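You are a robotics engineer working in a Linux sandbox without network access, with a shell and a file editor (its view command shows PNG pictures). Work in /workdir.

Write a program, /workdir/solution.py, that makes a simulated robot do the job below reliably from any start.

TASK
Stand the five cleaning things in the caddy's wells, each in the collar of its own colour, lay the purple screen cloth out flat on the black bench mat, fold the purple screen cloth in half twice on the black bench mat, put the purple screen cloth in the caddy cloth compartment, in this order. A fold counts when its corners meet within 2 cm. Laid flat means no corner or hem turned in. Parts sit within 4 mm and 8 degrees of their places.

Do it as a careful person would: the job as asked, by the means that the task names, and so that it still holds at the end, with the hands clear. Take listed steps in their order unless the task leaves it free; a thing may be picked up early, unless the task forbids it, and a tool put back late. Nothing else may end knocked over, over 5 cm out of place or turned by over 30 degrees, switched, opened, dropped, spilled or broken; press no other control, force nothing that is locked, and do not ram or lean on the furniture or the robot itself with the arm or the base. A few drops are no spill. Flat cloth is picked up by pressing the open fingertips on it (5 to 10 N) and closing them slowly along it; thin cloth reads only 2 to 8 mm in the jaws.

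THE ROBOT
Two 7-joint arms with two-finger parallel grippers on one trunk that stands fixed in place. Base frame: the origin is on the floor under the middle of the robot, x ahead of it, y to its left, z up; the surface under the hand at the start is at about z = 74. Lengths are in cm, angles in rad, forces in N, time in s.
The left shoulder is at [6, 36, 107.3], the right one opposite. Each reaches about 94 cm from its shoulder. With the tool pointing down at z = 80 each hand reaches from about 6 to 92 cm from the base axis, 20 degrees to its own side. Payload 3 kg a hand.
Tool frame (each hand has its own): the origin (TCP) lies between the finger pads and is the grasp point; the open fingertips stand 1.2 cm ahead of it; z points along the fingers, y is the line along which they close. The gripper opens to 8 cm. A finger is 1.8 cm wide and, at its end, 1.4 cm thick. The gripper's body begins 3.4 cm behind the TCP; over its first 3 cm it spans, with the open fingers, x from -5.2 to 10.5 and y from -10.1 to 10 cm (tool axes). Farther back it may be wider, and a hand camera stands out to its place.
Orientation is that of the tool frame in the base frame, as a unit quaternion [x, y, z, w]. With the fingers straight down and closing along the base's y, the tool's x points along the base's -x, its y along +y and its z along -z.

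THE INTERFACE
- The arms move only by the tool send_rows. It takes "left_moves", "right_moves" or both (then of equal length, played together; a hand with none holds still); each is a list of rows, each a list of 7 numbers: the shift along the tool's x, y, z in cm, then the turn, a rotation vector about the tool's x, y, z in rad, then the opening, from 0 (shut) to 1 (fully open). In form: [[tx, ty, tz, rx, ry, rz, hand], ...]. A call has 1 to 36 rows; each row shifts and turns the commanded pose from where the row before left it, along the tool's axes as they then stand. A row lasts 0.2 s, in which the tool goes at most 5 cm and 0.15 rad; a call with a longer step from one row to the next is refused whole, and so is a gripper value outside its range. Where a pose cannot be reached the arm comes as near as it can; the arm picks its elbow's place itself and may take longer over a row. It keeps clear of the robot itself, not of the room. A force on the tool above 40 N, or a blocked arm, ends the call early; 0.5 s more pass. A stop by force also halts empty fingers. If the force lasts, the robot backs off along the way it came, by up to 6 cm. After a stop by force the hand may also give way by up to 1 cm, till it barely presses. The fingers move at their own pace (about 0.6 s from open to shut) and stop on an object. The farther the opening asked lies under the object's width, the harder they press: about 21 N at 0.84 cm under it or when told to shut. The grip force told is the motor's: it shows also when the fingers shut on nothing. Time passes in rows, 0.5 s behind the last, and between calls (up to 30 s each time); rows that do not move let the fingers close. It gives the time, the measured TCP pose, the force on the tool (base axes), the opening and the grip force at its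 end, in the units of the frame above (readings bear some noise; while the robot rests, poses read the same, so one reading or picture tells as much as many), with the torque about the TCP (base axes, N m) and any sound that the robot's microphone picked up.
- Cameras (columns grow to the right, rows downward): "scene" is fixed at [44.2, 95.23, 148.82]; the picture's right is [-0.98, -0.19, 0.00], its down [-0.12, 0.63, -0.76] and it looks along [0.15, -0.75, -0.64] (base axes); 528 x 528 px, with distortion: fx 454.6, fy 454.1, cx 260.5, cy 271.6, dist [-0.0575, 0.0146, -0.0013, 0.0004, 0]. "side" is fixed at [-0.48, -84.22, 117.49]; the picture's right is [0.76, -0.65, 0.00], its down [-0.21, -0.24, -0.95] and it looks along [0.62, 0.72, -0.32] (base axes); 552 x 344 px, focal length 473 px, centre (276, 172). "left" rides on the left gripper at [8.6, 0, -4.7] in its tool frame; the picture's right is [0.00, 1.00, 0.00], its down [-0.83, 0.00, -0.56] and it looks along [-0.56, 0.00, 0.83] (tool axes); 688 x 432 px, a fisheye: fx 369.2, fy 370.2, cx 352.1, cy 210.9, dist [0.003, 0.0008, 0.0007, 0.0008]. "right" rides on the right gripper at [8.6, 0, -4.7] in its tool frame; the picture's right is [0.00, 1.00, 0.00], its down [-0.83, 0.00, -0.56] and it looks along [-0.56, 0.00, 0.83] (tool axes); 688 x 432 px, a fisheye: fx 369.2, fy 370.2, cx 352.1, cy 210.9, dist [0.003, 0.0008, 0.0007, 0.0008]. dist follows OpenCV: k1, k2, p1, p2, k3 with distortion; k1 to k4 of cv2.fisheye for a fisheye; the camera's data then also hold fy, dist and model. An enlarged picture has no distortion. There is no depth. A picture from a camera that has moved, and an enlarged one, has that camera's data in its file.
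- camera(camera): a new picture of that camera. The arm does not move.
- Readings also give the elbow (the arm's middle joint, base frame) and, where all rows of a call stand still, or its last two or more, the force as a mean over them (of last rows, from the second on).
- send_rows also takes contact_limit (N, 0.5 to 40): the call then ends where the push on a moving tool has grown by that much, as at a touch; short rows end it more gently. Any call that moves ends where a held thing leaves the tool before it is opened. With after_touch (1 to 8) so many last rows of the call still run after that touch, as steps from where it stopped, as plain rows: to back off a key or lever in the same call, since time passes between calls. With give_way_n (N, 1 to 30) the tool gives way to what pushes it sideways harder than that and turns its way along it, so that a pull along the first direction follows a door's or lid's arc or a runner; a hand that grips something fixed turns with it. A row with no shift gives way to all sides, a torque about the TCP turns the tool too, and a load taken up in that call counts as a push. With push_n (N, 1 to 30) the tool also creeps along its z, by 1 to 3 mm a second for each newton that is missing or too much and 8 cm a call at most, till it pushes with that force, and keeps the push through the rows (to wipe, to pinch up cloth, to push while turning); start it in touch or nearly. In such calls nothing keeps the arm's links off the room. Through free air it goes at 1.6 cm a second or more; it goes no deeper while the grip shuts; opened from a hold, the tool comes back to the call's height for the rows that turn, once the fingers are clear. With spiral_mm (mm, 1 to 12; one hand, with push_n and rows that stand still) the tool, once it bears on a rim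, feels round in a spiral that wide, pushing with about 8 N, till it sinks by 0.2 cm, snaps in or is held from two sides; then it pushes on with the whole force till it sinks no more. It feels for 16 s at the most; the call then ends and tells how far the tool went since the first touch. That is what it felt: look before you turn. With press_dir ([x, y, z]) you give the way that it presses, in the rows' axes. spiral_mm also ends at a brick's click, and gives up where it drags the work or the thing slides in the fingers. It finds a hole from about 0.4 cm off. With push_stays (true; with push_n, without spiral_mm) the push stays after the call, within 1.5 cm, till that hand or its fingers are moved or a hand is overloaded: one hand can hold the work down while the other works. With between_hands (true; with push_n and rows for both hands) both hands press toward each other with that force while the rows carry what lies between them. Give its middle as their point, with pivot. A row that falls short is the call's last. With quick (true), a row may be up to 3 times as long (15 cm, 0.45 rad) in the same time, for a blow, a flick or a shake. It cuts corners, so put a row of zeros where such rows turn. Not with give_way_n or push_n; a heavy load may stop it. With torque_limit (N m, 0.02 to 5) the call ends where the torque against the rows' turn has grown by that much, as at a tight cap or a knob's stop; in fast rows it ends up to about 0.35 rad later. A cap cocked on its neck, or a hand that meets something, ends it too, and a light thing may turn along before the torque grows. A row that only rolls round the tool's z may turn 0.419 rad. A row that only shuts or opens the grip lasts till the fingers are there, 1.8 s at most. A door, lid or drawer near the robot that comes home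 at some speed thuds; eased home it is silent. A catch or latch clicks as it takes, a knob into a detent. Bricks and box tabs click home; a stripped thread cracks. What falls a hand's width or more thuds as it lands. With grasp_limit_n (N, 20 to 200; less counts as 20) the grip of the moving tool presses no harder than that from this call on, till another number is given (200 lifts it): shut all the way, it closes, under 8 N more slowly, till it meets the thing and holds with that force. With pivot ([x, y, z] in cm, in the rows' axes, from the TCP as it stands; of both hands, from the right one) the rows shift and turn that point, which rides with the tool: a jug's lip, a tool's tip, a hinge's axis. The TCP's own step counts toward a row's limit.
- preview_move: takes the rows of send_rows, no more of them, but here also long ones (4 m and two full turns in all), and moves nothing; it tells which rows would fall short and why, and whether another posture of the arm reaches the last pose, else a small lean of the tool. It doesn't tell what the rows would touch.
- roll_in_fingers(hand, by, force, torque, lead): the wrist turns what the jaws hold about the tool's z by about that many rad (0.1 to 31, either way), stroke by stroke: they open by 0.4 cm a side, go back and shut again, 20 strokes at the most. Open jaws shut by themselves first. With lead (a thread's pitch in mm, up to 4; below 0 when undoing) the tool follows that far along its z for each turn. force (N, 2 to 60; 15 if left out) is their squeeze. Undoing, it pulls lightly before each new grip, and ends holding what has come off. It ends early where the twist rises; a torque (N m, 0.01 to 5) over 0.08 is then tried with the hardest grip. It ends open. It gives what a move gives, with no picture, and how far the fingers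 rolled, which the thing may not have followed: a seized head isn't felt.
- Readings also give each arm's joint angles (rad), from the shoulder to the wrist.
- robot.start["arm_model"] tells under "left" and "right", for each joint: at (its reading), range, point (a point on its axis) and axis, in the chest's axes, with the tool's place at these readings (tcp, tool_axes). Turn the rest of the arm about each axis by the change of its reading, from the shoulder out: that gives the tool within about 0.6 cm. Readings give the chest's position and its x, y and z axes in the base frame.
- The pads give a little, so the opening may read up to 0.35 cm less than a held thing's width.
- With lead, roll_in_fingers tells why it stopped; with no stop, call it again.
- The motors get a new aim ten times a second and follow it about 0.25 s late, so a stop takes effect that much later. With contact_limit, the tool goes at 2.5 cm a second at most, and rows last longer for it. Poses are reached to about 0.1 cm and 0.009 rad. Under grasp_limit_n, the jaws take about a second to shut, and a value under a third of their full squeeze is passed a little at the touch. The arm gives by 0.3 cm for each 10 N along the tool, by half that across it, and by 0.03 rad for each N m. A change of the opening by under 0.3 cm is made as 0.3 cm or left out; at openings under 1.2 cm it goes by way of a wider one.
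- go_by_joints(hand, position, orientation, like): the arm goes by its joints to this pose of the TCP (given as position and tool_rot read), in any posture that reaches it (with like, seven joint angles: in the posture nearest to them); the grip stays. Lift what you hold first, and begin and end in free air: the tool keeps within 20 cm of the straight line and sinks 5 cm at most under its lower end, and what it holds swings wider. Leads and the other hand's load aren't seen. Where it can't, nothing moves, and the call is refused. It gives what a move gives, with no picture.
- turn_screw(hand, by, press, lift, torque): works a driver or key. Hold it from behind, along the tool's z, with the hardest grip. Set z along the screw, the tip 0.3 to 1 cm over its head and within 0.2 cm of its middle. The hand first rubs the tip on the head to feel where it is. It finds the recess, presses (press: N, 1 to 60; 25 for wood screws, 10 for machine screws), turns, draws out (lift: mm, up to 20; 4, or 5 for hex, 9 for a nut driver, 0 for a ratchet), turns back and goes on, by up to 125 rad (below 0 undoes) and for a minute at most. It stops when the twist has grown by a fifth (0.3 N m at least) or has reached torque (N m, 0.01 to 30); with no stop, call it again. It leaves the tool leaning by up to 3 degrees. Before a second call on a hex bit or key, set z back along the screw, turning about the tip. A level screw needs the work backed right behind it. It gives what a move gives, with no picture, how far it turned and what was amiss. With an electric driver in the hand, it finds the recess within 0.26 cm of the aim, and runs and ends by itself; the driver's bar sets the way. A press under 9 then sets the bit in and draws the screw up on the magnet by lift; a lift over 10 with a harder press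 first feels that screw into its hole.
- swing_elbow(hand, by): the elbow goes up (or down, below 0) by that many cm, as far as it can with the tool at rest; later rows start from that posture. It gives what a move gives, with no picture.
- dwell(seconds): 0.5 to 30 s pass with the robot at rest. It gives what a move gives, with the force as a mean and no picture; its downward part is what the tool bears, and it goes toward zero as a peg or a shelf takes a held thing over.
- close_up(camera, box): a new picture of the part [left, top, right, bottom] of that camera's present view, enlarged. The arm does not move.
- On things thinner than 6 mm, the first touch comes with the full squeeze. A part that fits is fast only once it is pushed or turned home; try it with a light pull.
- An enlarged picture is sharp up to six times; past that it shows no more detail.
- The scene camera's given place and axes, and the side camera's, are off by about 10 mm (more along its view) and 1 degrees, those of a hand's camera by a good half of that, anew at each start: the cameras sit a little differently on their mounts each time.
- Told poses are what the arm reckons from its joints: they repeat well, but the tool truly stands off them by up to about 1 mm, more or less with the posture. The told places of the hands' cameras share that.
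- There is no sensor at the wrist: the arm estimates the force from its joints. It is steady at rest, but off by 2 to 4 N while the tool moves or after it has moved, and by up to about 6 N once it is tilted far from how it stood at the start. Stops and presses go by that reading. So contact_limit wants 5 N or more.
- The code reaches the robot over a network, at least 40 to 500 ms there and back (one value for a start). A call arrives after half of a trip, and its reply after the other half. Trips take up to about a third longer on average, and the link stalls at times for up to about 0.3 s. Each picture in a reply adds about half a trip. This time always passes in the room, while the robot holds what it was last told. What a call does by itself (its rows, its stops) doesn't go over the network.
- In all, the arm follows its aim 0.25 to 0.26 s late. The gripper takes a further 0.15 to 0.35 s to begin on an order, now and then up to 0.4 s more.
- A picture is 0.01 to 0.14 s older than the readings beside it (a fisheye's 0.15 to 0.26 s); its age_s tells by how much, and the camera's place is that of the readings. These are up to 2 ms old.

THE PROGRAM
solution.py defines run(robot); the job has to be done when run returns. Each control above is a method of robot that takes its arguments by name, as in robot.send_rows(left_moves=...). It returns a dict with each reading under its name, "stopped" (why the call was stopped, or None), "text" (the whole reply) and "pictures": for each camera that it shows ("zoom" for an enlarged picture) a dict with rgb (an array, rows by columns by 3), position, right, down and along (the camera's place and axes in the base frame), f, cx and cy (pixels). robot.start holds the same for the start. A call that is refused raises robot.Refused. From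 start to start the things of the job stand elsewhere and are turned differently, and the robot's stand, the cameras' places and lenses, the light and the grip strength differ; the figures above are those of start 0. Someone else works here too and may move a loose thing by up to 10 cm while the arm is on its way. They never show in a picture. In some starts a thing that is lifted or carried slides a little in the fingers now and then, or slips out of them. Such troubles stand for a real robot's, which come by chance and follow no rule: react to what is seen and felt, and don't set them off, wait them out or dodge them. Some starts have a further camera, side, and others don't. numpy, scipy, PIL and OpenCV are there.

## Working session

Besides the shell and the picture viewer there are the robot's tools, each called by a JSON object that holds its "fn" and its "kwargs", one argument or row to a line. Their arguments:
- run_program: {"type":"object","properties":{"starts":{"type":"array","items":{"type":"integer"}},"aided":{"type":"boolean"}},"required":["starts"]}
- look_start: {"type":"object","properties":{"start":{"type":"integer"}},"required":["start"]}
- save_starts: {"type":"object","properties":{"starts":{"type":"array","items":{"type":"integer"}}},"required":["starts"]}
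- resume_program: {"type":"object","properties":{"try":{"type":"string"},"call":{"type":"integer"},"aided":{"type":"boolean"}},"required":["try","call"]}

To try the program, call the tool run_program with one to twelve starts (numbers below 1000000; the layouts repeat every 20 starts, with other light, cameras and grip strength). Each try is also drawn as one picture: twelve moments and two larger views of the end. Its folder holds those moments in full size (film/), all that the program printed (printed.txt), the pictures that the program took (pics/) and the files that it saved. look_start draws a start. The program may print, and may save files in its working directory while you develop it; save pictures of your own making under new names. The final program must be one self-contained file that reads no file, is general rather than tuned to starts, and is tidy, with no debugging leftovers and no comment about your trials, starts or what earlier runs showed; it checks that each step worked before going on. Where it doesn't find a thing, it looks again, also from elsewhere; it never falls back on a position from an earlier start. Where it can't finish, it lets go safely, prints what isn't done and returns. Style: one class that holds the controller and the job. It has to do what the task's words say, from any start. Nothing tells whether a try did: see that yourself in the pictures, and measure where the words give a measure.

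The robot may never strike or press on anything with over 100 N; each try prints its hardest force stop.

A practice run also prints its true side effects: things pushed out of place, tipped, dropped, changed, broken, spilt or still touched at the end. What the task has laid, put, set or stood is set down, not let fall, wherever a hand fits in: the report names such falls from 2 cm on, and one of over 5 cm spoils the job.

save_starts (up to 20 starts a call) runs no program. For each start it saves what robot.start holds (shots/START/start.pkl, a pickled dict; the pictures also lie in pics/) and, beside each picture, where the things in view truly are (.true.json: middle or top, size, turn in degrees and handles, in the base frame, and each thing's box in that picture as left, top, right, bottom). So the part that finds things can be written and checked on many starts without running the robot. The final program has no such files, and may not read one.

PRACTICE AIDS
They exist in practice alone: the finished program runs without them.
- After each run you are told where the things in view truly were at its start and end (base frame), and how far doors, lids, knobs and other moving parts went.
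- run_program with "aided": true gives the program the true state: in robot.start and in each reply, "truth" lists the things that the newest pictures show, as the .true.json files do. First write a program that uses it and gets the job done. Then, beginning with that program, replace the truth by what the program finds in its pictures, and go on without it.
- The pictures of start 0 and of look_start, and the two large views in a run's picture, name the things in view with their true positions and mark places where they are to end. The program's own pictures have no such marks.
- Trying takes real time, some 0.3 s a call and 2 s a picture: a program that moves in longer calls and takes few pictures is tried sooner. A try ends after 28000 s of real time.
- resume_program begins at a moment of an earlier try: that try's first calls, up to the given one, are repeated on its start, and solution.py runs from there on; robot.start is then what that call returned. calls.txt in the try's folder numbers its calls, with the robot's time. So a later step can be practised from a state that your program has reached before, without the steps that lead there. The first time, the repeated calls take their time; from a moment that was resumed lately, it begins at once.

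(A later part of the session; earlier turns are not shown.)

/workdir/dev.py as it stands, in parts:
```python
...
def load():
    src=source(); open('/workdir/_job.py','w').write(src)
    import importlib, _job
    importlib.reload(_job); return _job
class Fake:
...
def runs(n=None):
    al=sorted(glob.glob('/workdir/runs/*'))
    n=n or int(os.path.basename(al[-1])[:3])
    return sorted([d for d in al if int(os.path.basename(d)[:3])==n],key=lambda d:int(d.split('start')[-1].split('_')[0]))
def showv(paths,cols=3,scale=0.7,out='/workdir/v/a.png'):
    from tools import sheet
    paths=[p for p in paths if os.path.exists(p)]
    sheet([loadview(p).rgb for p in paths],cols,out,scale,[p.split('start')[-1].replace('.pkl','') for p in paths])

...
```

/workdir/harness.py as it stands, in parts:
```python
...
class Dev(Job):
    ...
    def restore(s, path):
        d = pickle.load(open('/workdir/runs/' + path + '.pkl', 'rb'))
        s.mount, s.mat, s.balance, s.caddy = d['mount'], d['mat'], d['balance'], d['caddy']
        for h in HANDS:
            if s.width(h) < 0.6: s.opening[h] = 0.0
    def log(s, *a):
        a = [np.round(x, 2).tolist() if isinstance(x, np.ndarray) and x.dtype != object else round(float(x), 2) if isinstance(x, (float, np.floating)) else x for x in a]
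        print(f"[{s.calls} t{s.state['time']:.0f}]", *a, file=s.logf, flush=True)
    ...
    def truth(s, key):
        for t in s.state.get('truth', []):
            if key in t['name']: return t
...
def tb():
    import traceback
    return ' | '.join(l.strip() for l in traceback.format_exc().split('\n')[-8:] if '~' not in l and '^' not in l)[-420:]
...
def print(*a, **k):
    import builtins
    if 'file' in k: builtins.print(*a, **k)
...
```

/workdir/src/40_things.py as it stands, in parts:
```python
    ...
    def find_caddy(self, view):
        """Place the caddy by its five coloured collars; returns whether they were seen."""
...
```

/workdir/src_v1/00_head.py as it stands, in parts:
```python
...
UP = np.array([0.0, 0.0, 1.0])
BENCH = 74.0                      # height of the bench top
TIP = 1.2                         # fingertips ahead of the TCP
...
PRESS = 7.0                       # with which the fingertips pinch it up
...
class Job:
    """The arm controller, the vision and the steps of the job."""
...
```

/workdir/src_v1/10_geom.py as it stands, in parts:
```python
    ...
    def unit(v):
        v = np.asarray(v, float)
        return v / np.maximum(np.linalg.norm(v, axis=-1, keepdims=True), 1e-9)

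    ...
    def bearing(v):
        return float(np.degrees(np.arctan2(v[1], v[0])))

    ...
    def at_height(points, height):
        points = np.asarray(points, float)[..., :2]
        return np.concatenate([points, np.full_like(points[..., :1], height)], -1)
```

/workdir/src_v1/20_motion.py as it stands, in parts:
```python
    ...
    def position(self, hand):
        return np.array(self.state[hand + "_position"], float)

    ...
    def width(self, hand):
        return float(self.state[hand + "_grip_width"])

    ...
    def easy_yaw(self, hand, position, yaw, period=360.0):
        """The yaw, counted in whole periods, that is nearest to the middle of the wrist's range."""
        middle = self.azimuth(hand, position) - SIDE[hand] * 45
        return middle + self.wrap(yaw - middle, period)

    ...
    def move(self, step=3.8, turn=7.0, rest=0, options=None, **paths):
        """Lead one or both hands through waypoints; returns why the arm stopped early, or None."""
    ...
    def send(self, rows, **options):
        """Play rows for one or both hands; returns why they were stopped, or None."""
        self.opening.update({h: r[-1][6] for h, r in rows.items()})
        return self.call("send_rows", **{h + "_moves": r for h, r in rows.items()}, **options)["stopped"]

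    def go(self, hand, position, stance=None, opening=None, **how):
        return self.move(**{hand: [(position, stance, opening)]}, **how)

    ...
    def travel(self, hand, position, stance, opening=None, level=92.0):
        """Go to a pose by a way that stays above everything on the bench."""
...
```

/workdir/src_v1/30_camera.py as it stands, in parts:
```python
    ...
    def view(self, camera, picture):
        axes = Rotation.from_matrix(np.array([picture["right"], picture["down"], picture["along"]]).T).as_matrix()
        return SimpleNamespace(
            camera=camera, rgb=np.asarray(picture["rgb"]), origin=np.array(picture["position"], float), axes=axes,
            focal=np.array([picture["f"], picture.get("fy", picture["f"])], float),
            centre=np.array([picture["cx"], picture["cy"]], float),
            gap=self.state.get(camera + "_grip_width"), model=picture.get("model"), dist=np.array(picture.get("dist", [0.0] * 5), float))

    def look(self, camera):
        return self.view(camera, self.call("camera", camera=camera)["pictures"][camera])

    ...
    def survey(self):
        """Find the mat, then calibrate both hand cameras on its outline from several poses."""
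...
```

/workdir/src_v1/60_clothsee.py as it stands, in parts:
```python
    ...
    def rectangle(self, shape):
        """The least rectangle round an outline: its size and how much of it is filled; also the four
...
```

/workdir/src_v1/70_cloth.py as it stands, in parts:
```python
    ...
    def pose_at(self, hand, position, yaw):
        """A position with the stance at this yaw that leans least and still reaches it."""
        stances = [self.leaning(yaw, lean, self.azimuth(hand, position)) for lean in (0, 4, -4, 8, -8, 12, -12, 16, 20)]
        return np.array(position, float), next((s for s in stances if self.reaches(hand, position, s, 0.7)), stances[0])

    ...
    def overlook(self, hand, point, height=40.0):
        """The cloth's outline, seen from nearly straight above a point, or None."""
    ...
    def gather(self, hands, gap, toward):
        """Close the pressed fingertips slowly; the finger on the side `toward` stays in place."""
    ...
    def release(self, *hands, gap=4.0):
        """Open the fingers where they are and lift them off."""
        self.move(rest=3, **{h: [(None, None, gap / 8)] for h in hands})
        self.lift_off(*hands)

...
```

View /workdir/v/a.png

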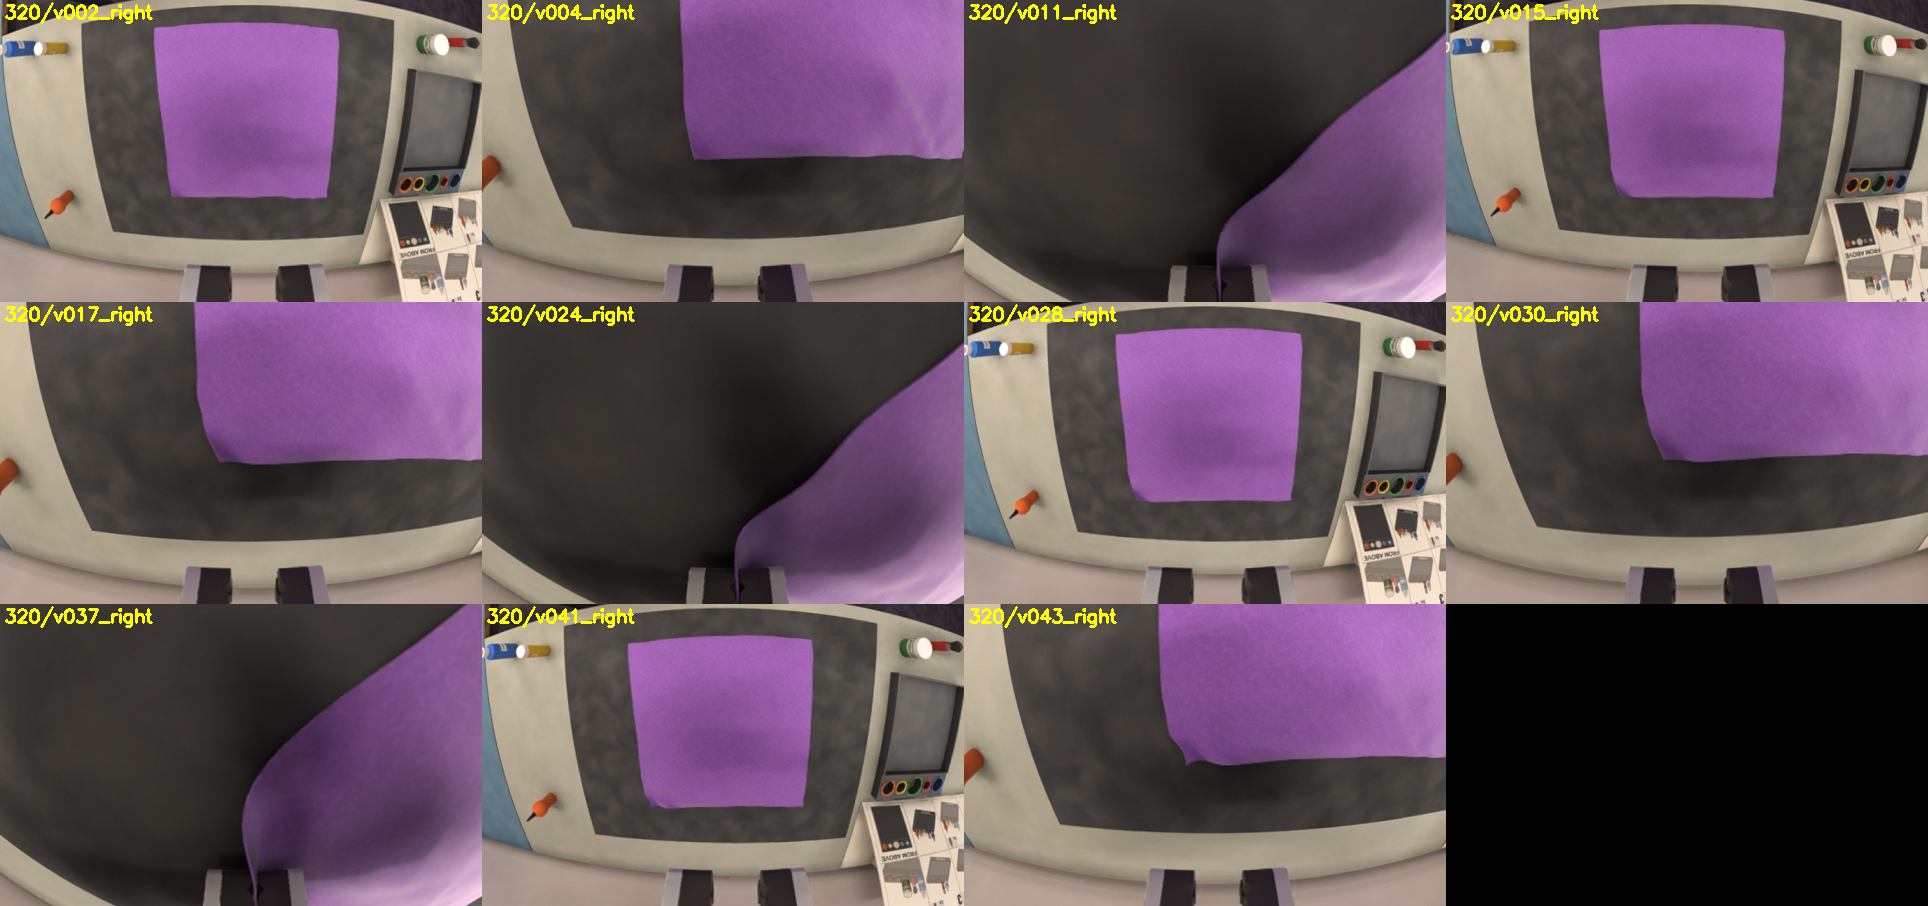

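```bash
cd /workdir && cat > exp11.py <<'E'
def run(robot):
    j = Dev(robot); j.cap = 9999; j.restore('062_start320/v137_right')
    def measure(tag):
        box = j.rectangle(j.overlook('right', np.array([62.8, -1.6]), 46.0))
        c = np.array(j.truth('purple')['own_corners']); k = np.argmin(np.linalg.norm(c[:, :2] - box.tips[3], axis=1))
        j.log('M', tag, c[k], 'in', np.linalg.norm(c[k, :2] - box.tips[3]))
        j.overlook('right', box.tips[3] + [-4, 4], 22.0)
        return box
    try:
        box = measure('start'); hand = 'right'
        for d, gap in ((3.3, 2.6), (2.7, 2.0), (4.2, 3.5)):
            tip = box.tips[3]; out = j.unit(tip - box.middle)
            yaw = j.easy_yaw(hand, tip, j.bearing(out) + 90, 180)
            end, stance = j.pose_at(hand, j.at_height(tip - d * out, BENCH + TIP + 0.4), yaw)
            start = end - 4.0 * j.at_height(out, 0.0)
            j.travel(hand, start + 3 * UP, stance, gap / 8)
            j.move(step=0.4, rest=2, options={"contact_limit": 8}, **{hand: [(start,), (end,)]})
            j.send({hand: [[0.0] * 6 + [gap / 8]] * 2}, push_n=PRESS); j.look(hand)
            j.gather([hand], gap, (0, 0)); j.look(hand); j.log('pinch', j.width(hand))
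            j.go(hand, j.position(hand) + 0.8 * UP, step=0.4)
            j.release(hand, gap=gap)
            box = measure(f'{d} {gap}')
    except Exception as e:
        j.log(tb())
    j.log('END')
E
python3 dev.py exp11.py
```

```text
(no output)
```

{"fn": "resume_program", "kwargs": {
  "try": "062_start320",
  "call": 137,
  "aided": true
}}

```text
start 320: the program ran to its end; ended at 432 s after 43 calls; force stops 0; side effects: none; picture: runs/067_start320/film.png
truly, at the start (base frame, cm): blue screen spray middle [46.2, -47.1, 79.5], turned -112.0 degrees; red screen brush middle [45.6, 38.8, 78.5], turned -114.0 degrees; green polish jar middle [47.3, 32.2, 76.9], turned 23.0 degrees; yellow swab tube middle [47.9, -37.4, 78.0], turned 66.0 degrees; orange dust blower middle [80.0, -42.7, 79.2], turned -68.0 degrees; purple screen cloth middle [64.8, -40.8, 76.1], its own corners [[56.8, -34.7, 76.5], [64.1, -39.6, 74.1], [70.8, -41.8, 74.1], [63.9, -32.5, 74.1]], 19% lying open; black bench mat top [66.5, -4.0, 74.0], turned -90.0 degrees; caddy cloth compartment top [62.6, 38.5, 74.5], turned 90.0 degrees; screen care caddy middle [65.2, 38.5, 75.5], turned -90.0 degrees
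truly, at the end (base frame, cm): blue screen spray middle [46.2, -47.1, 79.5], turned -112.0 degrees; red screen brush middle [45.6, 38.8, 78.5], turned -114.0 degrees; green polish jar middle [47.3, 32.2, 76.9], turned 23.0 degrees; yellow swab tube middle [47.9, -37.4, 78.0], turned 66.0 degrees; orange dust blower middle [80.0, -42.7, 79.2], turned -68.0 degrees; purple screen cloth middle [64.5, -3.1, 74.1], its own corners [[49.1, -19.4, 74.1], [78.8, -16.7, 74.1], [80.1, 13.1, 74.3], [48.6, 11.8, 74.1]], 99% lying open; black bench mat top [66.5, -4.0, 74.0], turned -90.0 degrees; caddy cloth compartment top [62.6, 38.5, 74.5], turned 90.0 degrees; grey replacement remote middle [53.7, 60.5, 74.9], turned 2.0 degrees; screen care caddy middle [65.2, 38.5, 75.5], turned -90.0 degrees
```

```bash
cd /workdir; cat runs/067_start320/log.txt; python3 - <<'E'
import dev,glob
dev.showv(sorted(glob.glob('runs/067_start320/v*.pkl'))[2:],4,0.7)
E
```

```text
[2 t341] BOX 1 at [62.9, -1.7] size [32.8, 31.9] fill 0.96 gaps [0.5, 0.3, 0.1, 0.5] | open 0.99 top 75.7 d [30.4, 30.9, 31.0, 31.6, 42.5, 45.0] z 75.7
[2 t341] M start [77.6, -16.0, 75.7] in 1.46
[10 t363] pinch 0.0
[15 t371] BOX 0 at [63.3, -2.1] size [32.2, 32.3] fill 0.96 gaps [0.5, 0.3, 0.1, 1.2] | open 0.98 top 75.1 d [30.3, 30.5, 31.2, 31.3, 42.3, 44.8] z 75.1
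[15 t371] M 3.3 2.6 [78.0, -16.3, 75.1] in 1.8
[23 t392] pinch 0.0
[28 t401] BOX 0 at [63.5, -2.2] size [32.3, 32.2] fill 0.97 gaps [0.6, 0.2, 0.1, 1.1] | open 0.99 top 75.1 d [30.7, 30.8, 31.3, 31.4, 42.8, 45.0] z 75.1
[28 t401] M 2.7 2.0 [78.5, -16.7, 75.1] in 1.68
[36 t420] pinch 0.2
[41 t428] BOX 0 at [64.6, -3.3] size [32.3, 32.2] fill 0.96 gaps [0.5, 0.2, 0.2, 2.8] | open 0.99 top 75.2 d [29.8, 29.8, 31.2, 31.5, 41.5, 44.9] z 74.3
[41 t428] M 4.2 3.5 [78.8, -16.7, 74.1] in 2.8
[43 t432] END
```

View /workdir/v/a.png

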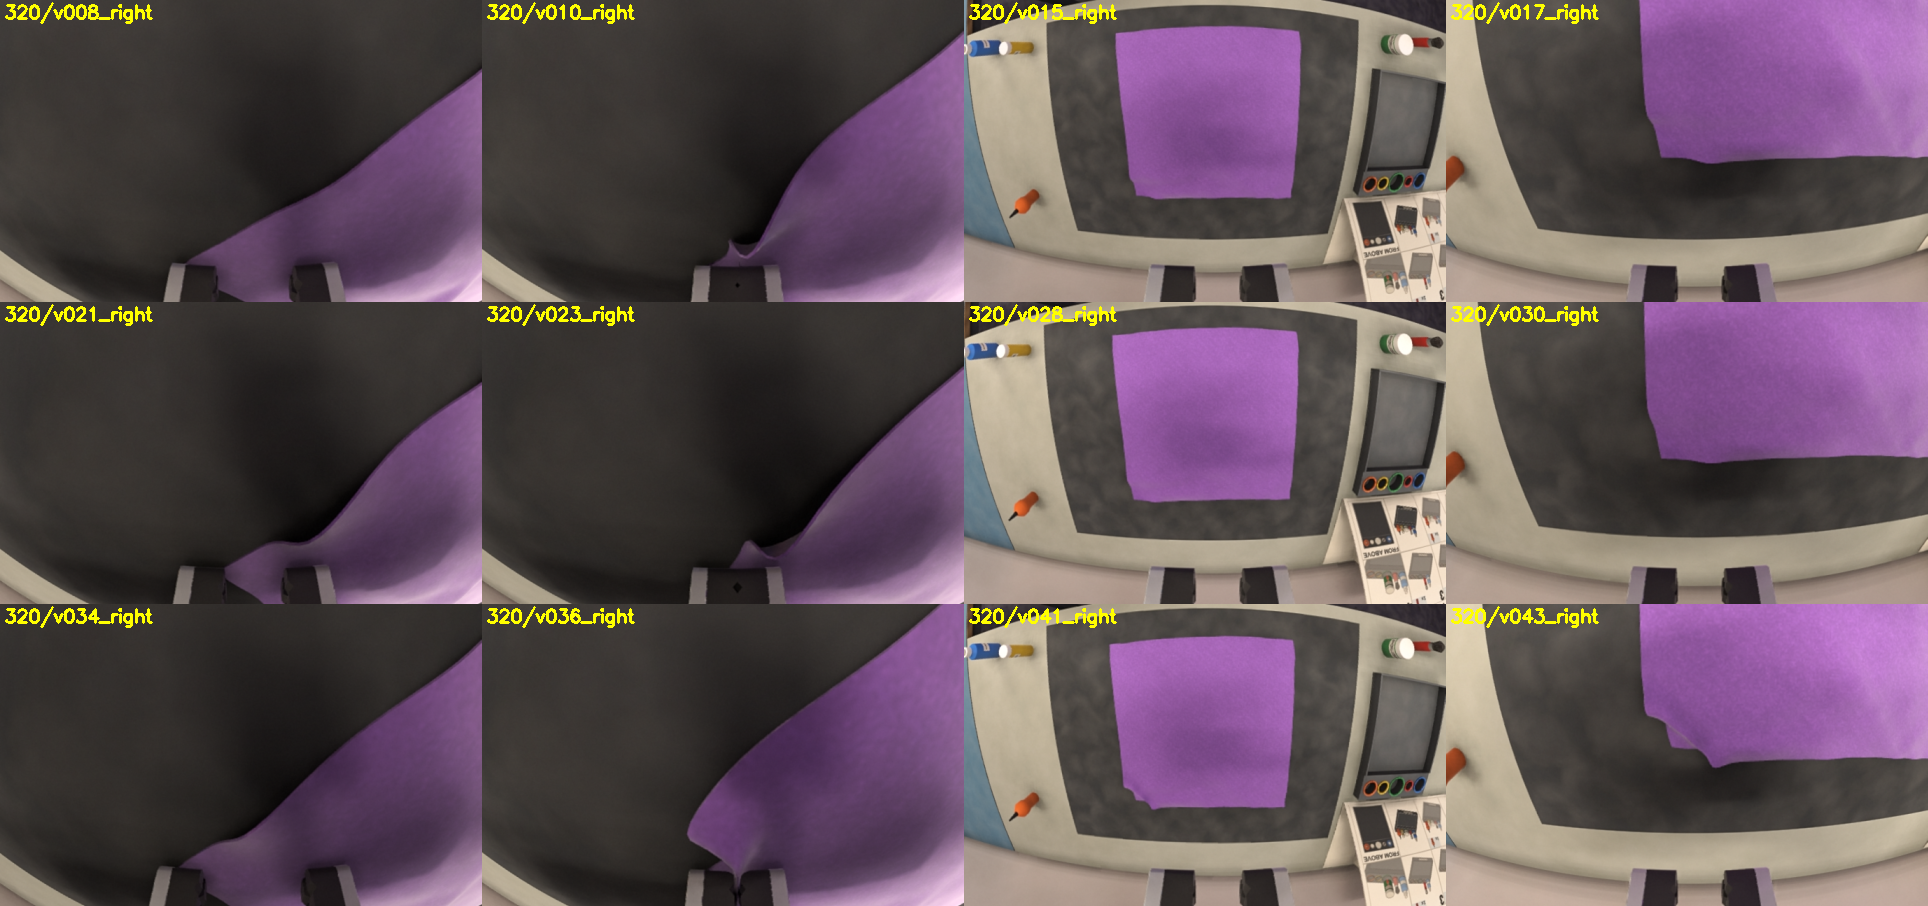

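```bash
cd /workdir && cat runs/064_start1000/pics/375_left.json | head -c 900; echo; cat > pl.py <<'E'
"""views and a calibrated Job from a plain run's pictures"""
from dev import *
def pviews(j,d):
    out={}
    for f in sorted(glob.glob(d+'/pics/*.png'),key=lambda f:int(os.path.basename(f).split('_')[0])):
        k,cam=os.path.basename(f)[:-4].split('_')[:2]
        if cam in('left','right') and int(k)>0: out[int(k)]=(cam,f)
    return out
def pview(j,cam,f,gap=1.6):
    p=json.load(open(f[:-4]+'.json')); p['rgb']=np.array(Image.open(f).convert('RGB'))
    v=j.view(cam,p); v.gap=gap; return v
def pjob(J,d):
    j=J.Job(Fake(0)); pv=pviews(j,d); c=d+'/cal.pk'
    if os.path.exists(c): j.mat,j.mount,j.balance,j.caddy=pickle.load(open(c,'rb')); return j,pv
    it=iter(pv.values())
    j.look=lambda h: pview(j,*next(it),8.0)
    j.move=lambda *a,**k: None
    j.survey(); j.find_caddy(j.look('left'))
    pickle.dump((j.mat,j.mount,j.balance,j.caddy),open(c,'wb')); return j,pv
E
python3 - <<'E'
from dev import *
import re
J=load()
for n in (57,58,60,62,63):
  for d in runs(n):
    out=[]
    for f in sorted(glob.glob(d+'/v[0-9]*.pkl')):
        s=pickle.load(open(f,'rb'))['state']; t=[x for x in s.get('truth',[]) if 'purple' in x['name']]
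        if not t: continue
        t=t[0]; c=np.array(t['own_corners'])
        if t.get('lies_open',0)>0.96:
            m=c.mean(0); k=np.argmax((c-m)[:,:2]@[-1,1]); o=np.argmin((c-m)[:,:2]@[-1,1]); rest=[i for i in range(4) if i not in(k,o)]
            ideal=c[rest].sum(0)-c[o]
            out.append(f"{os.path.basename(f)[1:4]}:h{c[k,2]-74.1:.1f}/d{np.linalg.norm((ideal-c[k])[:2]):.1f}")
        elif np.ptp(c,axis=0).max()<4 and 0.23<t.get('lies_open',0)<0.3: out.append(f"P{np.ptp(c[:,2]):.1f}")
    print(n,d.split('start')[-1],*out)
E
```

```text
{"position": [54.54, -1.52, 104.14], "right": [0.0034, 1.0, -0.004], "down": [0.9863, -0.0027, 0.165], "along": [0.165, -0.0044, -0.9863], "f": 369.2, "cx": 352.1, "cy": 210.9, "fy": 370.2, "dist": [0.003, 0.0008, 0.0007, 0.0008], "model": "fisheye", "age_s": 0.232}
57 120 362:h0.5/d2.4 368:h0.5/d1.4 472:h0.0/d0.9 480:h0.0/d0.4 P0.6 P0.6 P0.6 P0.6 P0.6
57 124 281:h0.0/d0.2 P0.2 P0.2 387:h0.0/d0.4 P0.2 P0.2 P0.2 P0.4 P0.4
57 127 322:h0.3/d0.4 P0.8 P0.8 P0.8 P0.6 P0.6
57 129 342:h0.0/d3.3 347:h0.0/d1.1 P0.5 P0.5 P0.5 P0.6 P0.6
57 134 350:h0.0/d0.8 P0.2 P0.2 P0.2 P0.3 P0.3
57 138
57 140 540:h0.7/d1.8 549:h0.7/d1.8 556:h0.7/d1.7 558:h0.7/d1.7 565:h0.7/d1.8
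57 144 279:h0.1/d0.1 P0.4 P0.4 P0.4 P0.5 P0.5
57 147 311:h0.1/d0.7 P0.5 P0.5 P0.5 P0.6 P0.6
57 149 254:h0.0/d0.3 469:h0.0/d2.6 476:h0.0/d1.5 P0.8 P0.8 P0.8 P0.6 P0.6
57 154 253:h0.0/d0.6 P0.3 P0.3 P0.3 P0.5 391:h0.0/d0.8 P0.3 P0.3 P0.3 P0.3 P0.3
57 158 361:h0.1/d0.4
58 160 303:h0.3/d0.5 P1.0 P1.0 P1.0 P1.2
58 164 266:h0.0/d0.6 P0.3 P0.3 P0.3 P0.3 P0.3
58 167 243:h0.0/d0.7 P0.4 P0.4 P0.4 455:h0.2/d0.3 P0.6 P0.6 P0.6 P0.6 P0.6
58 169 348:h0.7/d0.8 353:h0.7/d0.7
58 172 235:h0.0/d0.3 P0.3 P0.3 370:h0.0/d1.2 P0.3 P0.3 P0.3 P0.8
58 173 233:h0.0/d0.4 P0.3 P0.3 P0.3 415:h0.0/d0.7 417:h0.0/d0.7 455:h0.0/d0.4 P0.8 P0.8 P0.8 P0.8 P0.8
58 174 284:h0.1/d0.0 595:h0.1/d0.6 P0.6 P0.6
58 175 241:h0.3/d0.3 246:h0.3/d0.3 P0.5 P0.5 P0.5 P0.4 P0.4
58 176 229:h0.0/d0.7 384:h0.9/d0.9
58 177 239:h0.3/d0.1 P0.6 P0.6 P0.6 P0.6 P0.6
58 178 269:h0.0/d0.8 274:h0.0/d0.7 P0.4 P0.4 P0.4 P0.4 P0.4
58 179 238:h0.0/d0.6 304:h0.0/d0.8 P0.4 P0.4 P0.5 493:h1.2/d0.8 503:h1.2/d1.0 P1.4 P1.4 P1.4 P1.3
60 261 092:h0.1/d0.2 177:h0.2/d0.1
60 262
60 267 093:h0.0/d0.2 191:h0.0/d0.1
60 272 096:h0.0/d0.3
60 276 100:h0.0/d0.6 105:h0.0/d0.6
60 279 090:h0.0/d0.4 191:h0.0/d0.1
60 283 090:h0.0/d0.4 097:h0.0/d0.4 184:h0.0/d0.4 194:h0.0/d0.4
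60 286 172:h0.0/d0.4 P0.3 P0.3 P0.3 P0.3
60 287 101:h0.1/d0.0 192:h0.1/d0.1 203:h0.1/d0.1
60 292 133:h0.4/d0.5
60 295 100:h0.3/d2.3 105:h0.3/d2.3 110:h0.3/d2.3 112:h0.3/d2.3 149:h0.2/d1.9 154:h0.2/d1.9 159:h0.2/d1.9 161:h0.2/d1.9 196:h0.2/d1.9 201:h0.2/d1.9 206:h0.2/d1.9 208:h0.2/d1.9
60 296 093:h0.0/d0.4 P0.5 P0.5 P0.5 P0.6 P0.8
62 320 132:h0.0/d2.9 137:h0.0/d1.1 P0.4 P0.4 P0.4
62 321 093:h0.0/d0.3 P0.2 P0.2 P0.2 P0.3
62 327 100:h0.0/d0.4 P0.4 P0.4 P0.4 P0.4
62 332 092:h0.0/d0.9 P0.2 P0.2 P0.2 P0.3
62 344 114:h0.3/d0.8
62 349
62 356 093:h0.0/d0.6
62 363 090:h0.0/d1.3 097:h0.0/d0.9
62 374 093:h0.0/d0.5 P0.4 P0.4 P0.4 P0.4
62 379 151:h0.0/d0.9 153:h0.0/d0.9 188:h0.0/d0.4
62 387
62 396 103:h0.0/d0.1
63 400 130:h0.0/d0.1 P0.1 P0.1 P0.1 P0.2
63 401 102:h0.0/d0.6 P0.3 P0.3 P0.3 P0.3
63 402 102:h0.0/d0.5 P0.6 P0.6 P0.6 P0.5
63 403 091:h0.0/d0.4 096:h0.0/d0.4 P0.3 P0.3 P0.3 P0.4
63 404 122:h0.1/d0.5 P0.7 P0.7 P0.7 P0.7
63 405 092:h0.0/d0.5 P0.2 P0.2 P0.2 P0.2
63 407 093:h0.0/d0.3 P0.5 P0.5 P0.5 P0.5
63 409 093:h0.0/d0.4 P0.2 P0.2 P0.2 P0.2
63 410 101:h0.7/d1.8 109:h0.7/d1.5 120:h0.7/d1.6 122:h0.7/d1.6 158:h0.2/d0.6 P1.1 P1.1 P1.1 P1.1
63 412 097:h0.0/d0.5 P0.2 P0.2 P0.2 P0.3
63 413 091:h0.0/d0.6 P0.3 P0.3 P0.3 P0.4
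63 414 103:h0.0/d0.6 111:h0.0/d0.6 113:h0.0/d0.6 152:h0.0/d0.5 P0.4 P0.4 P0.4 P0.4
```

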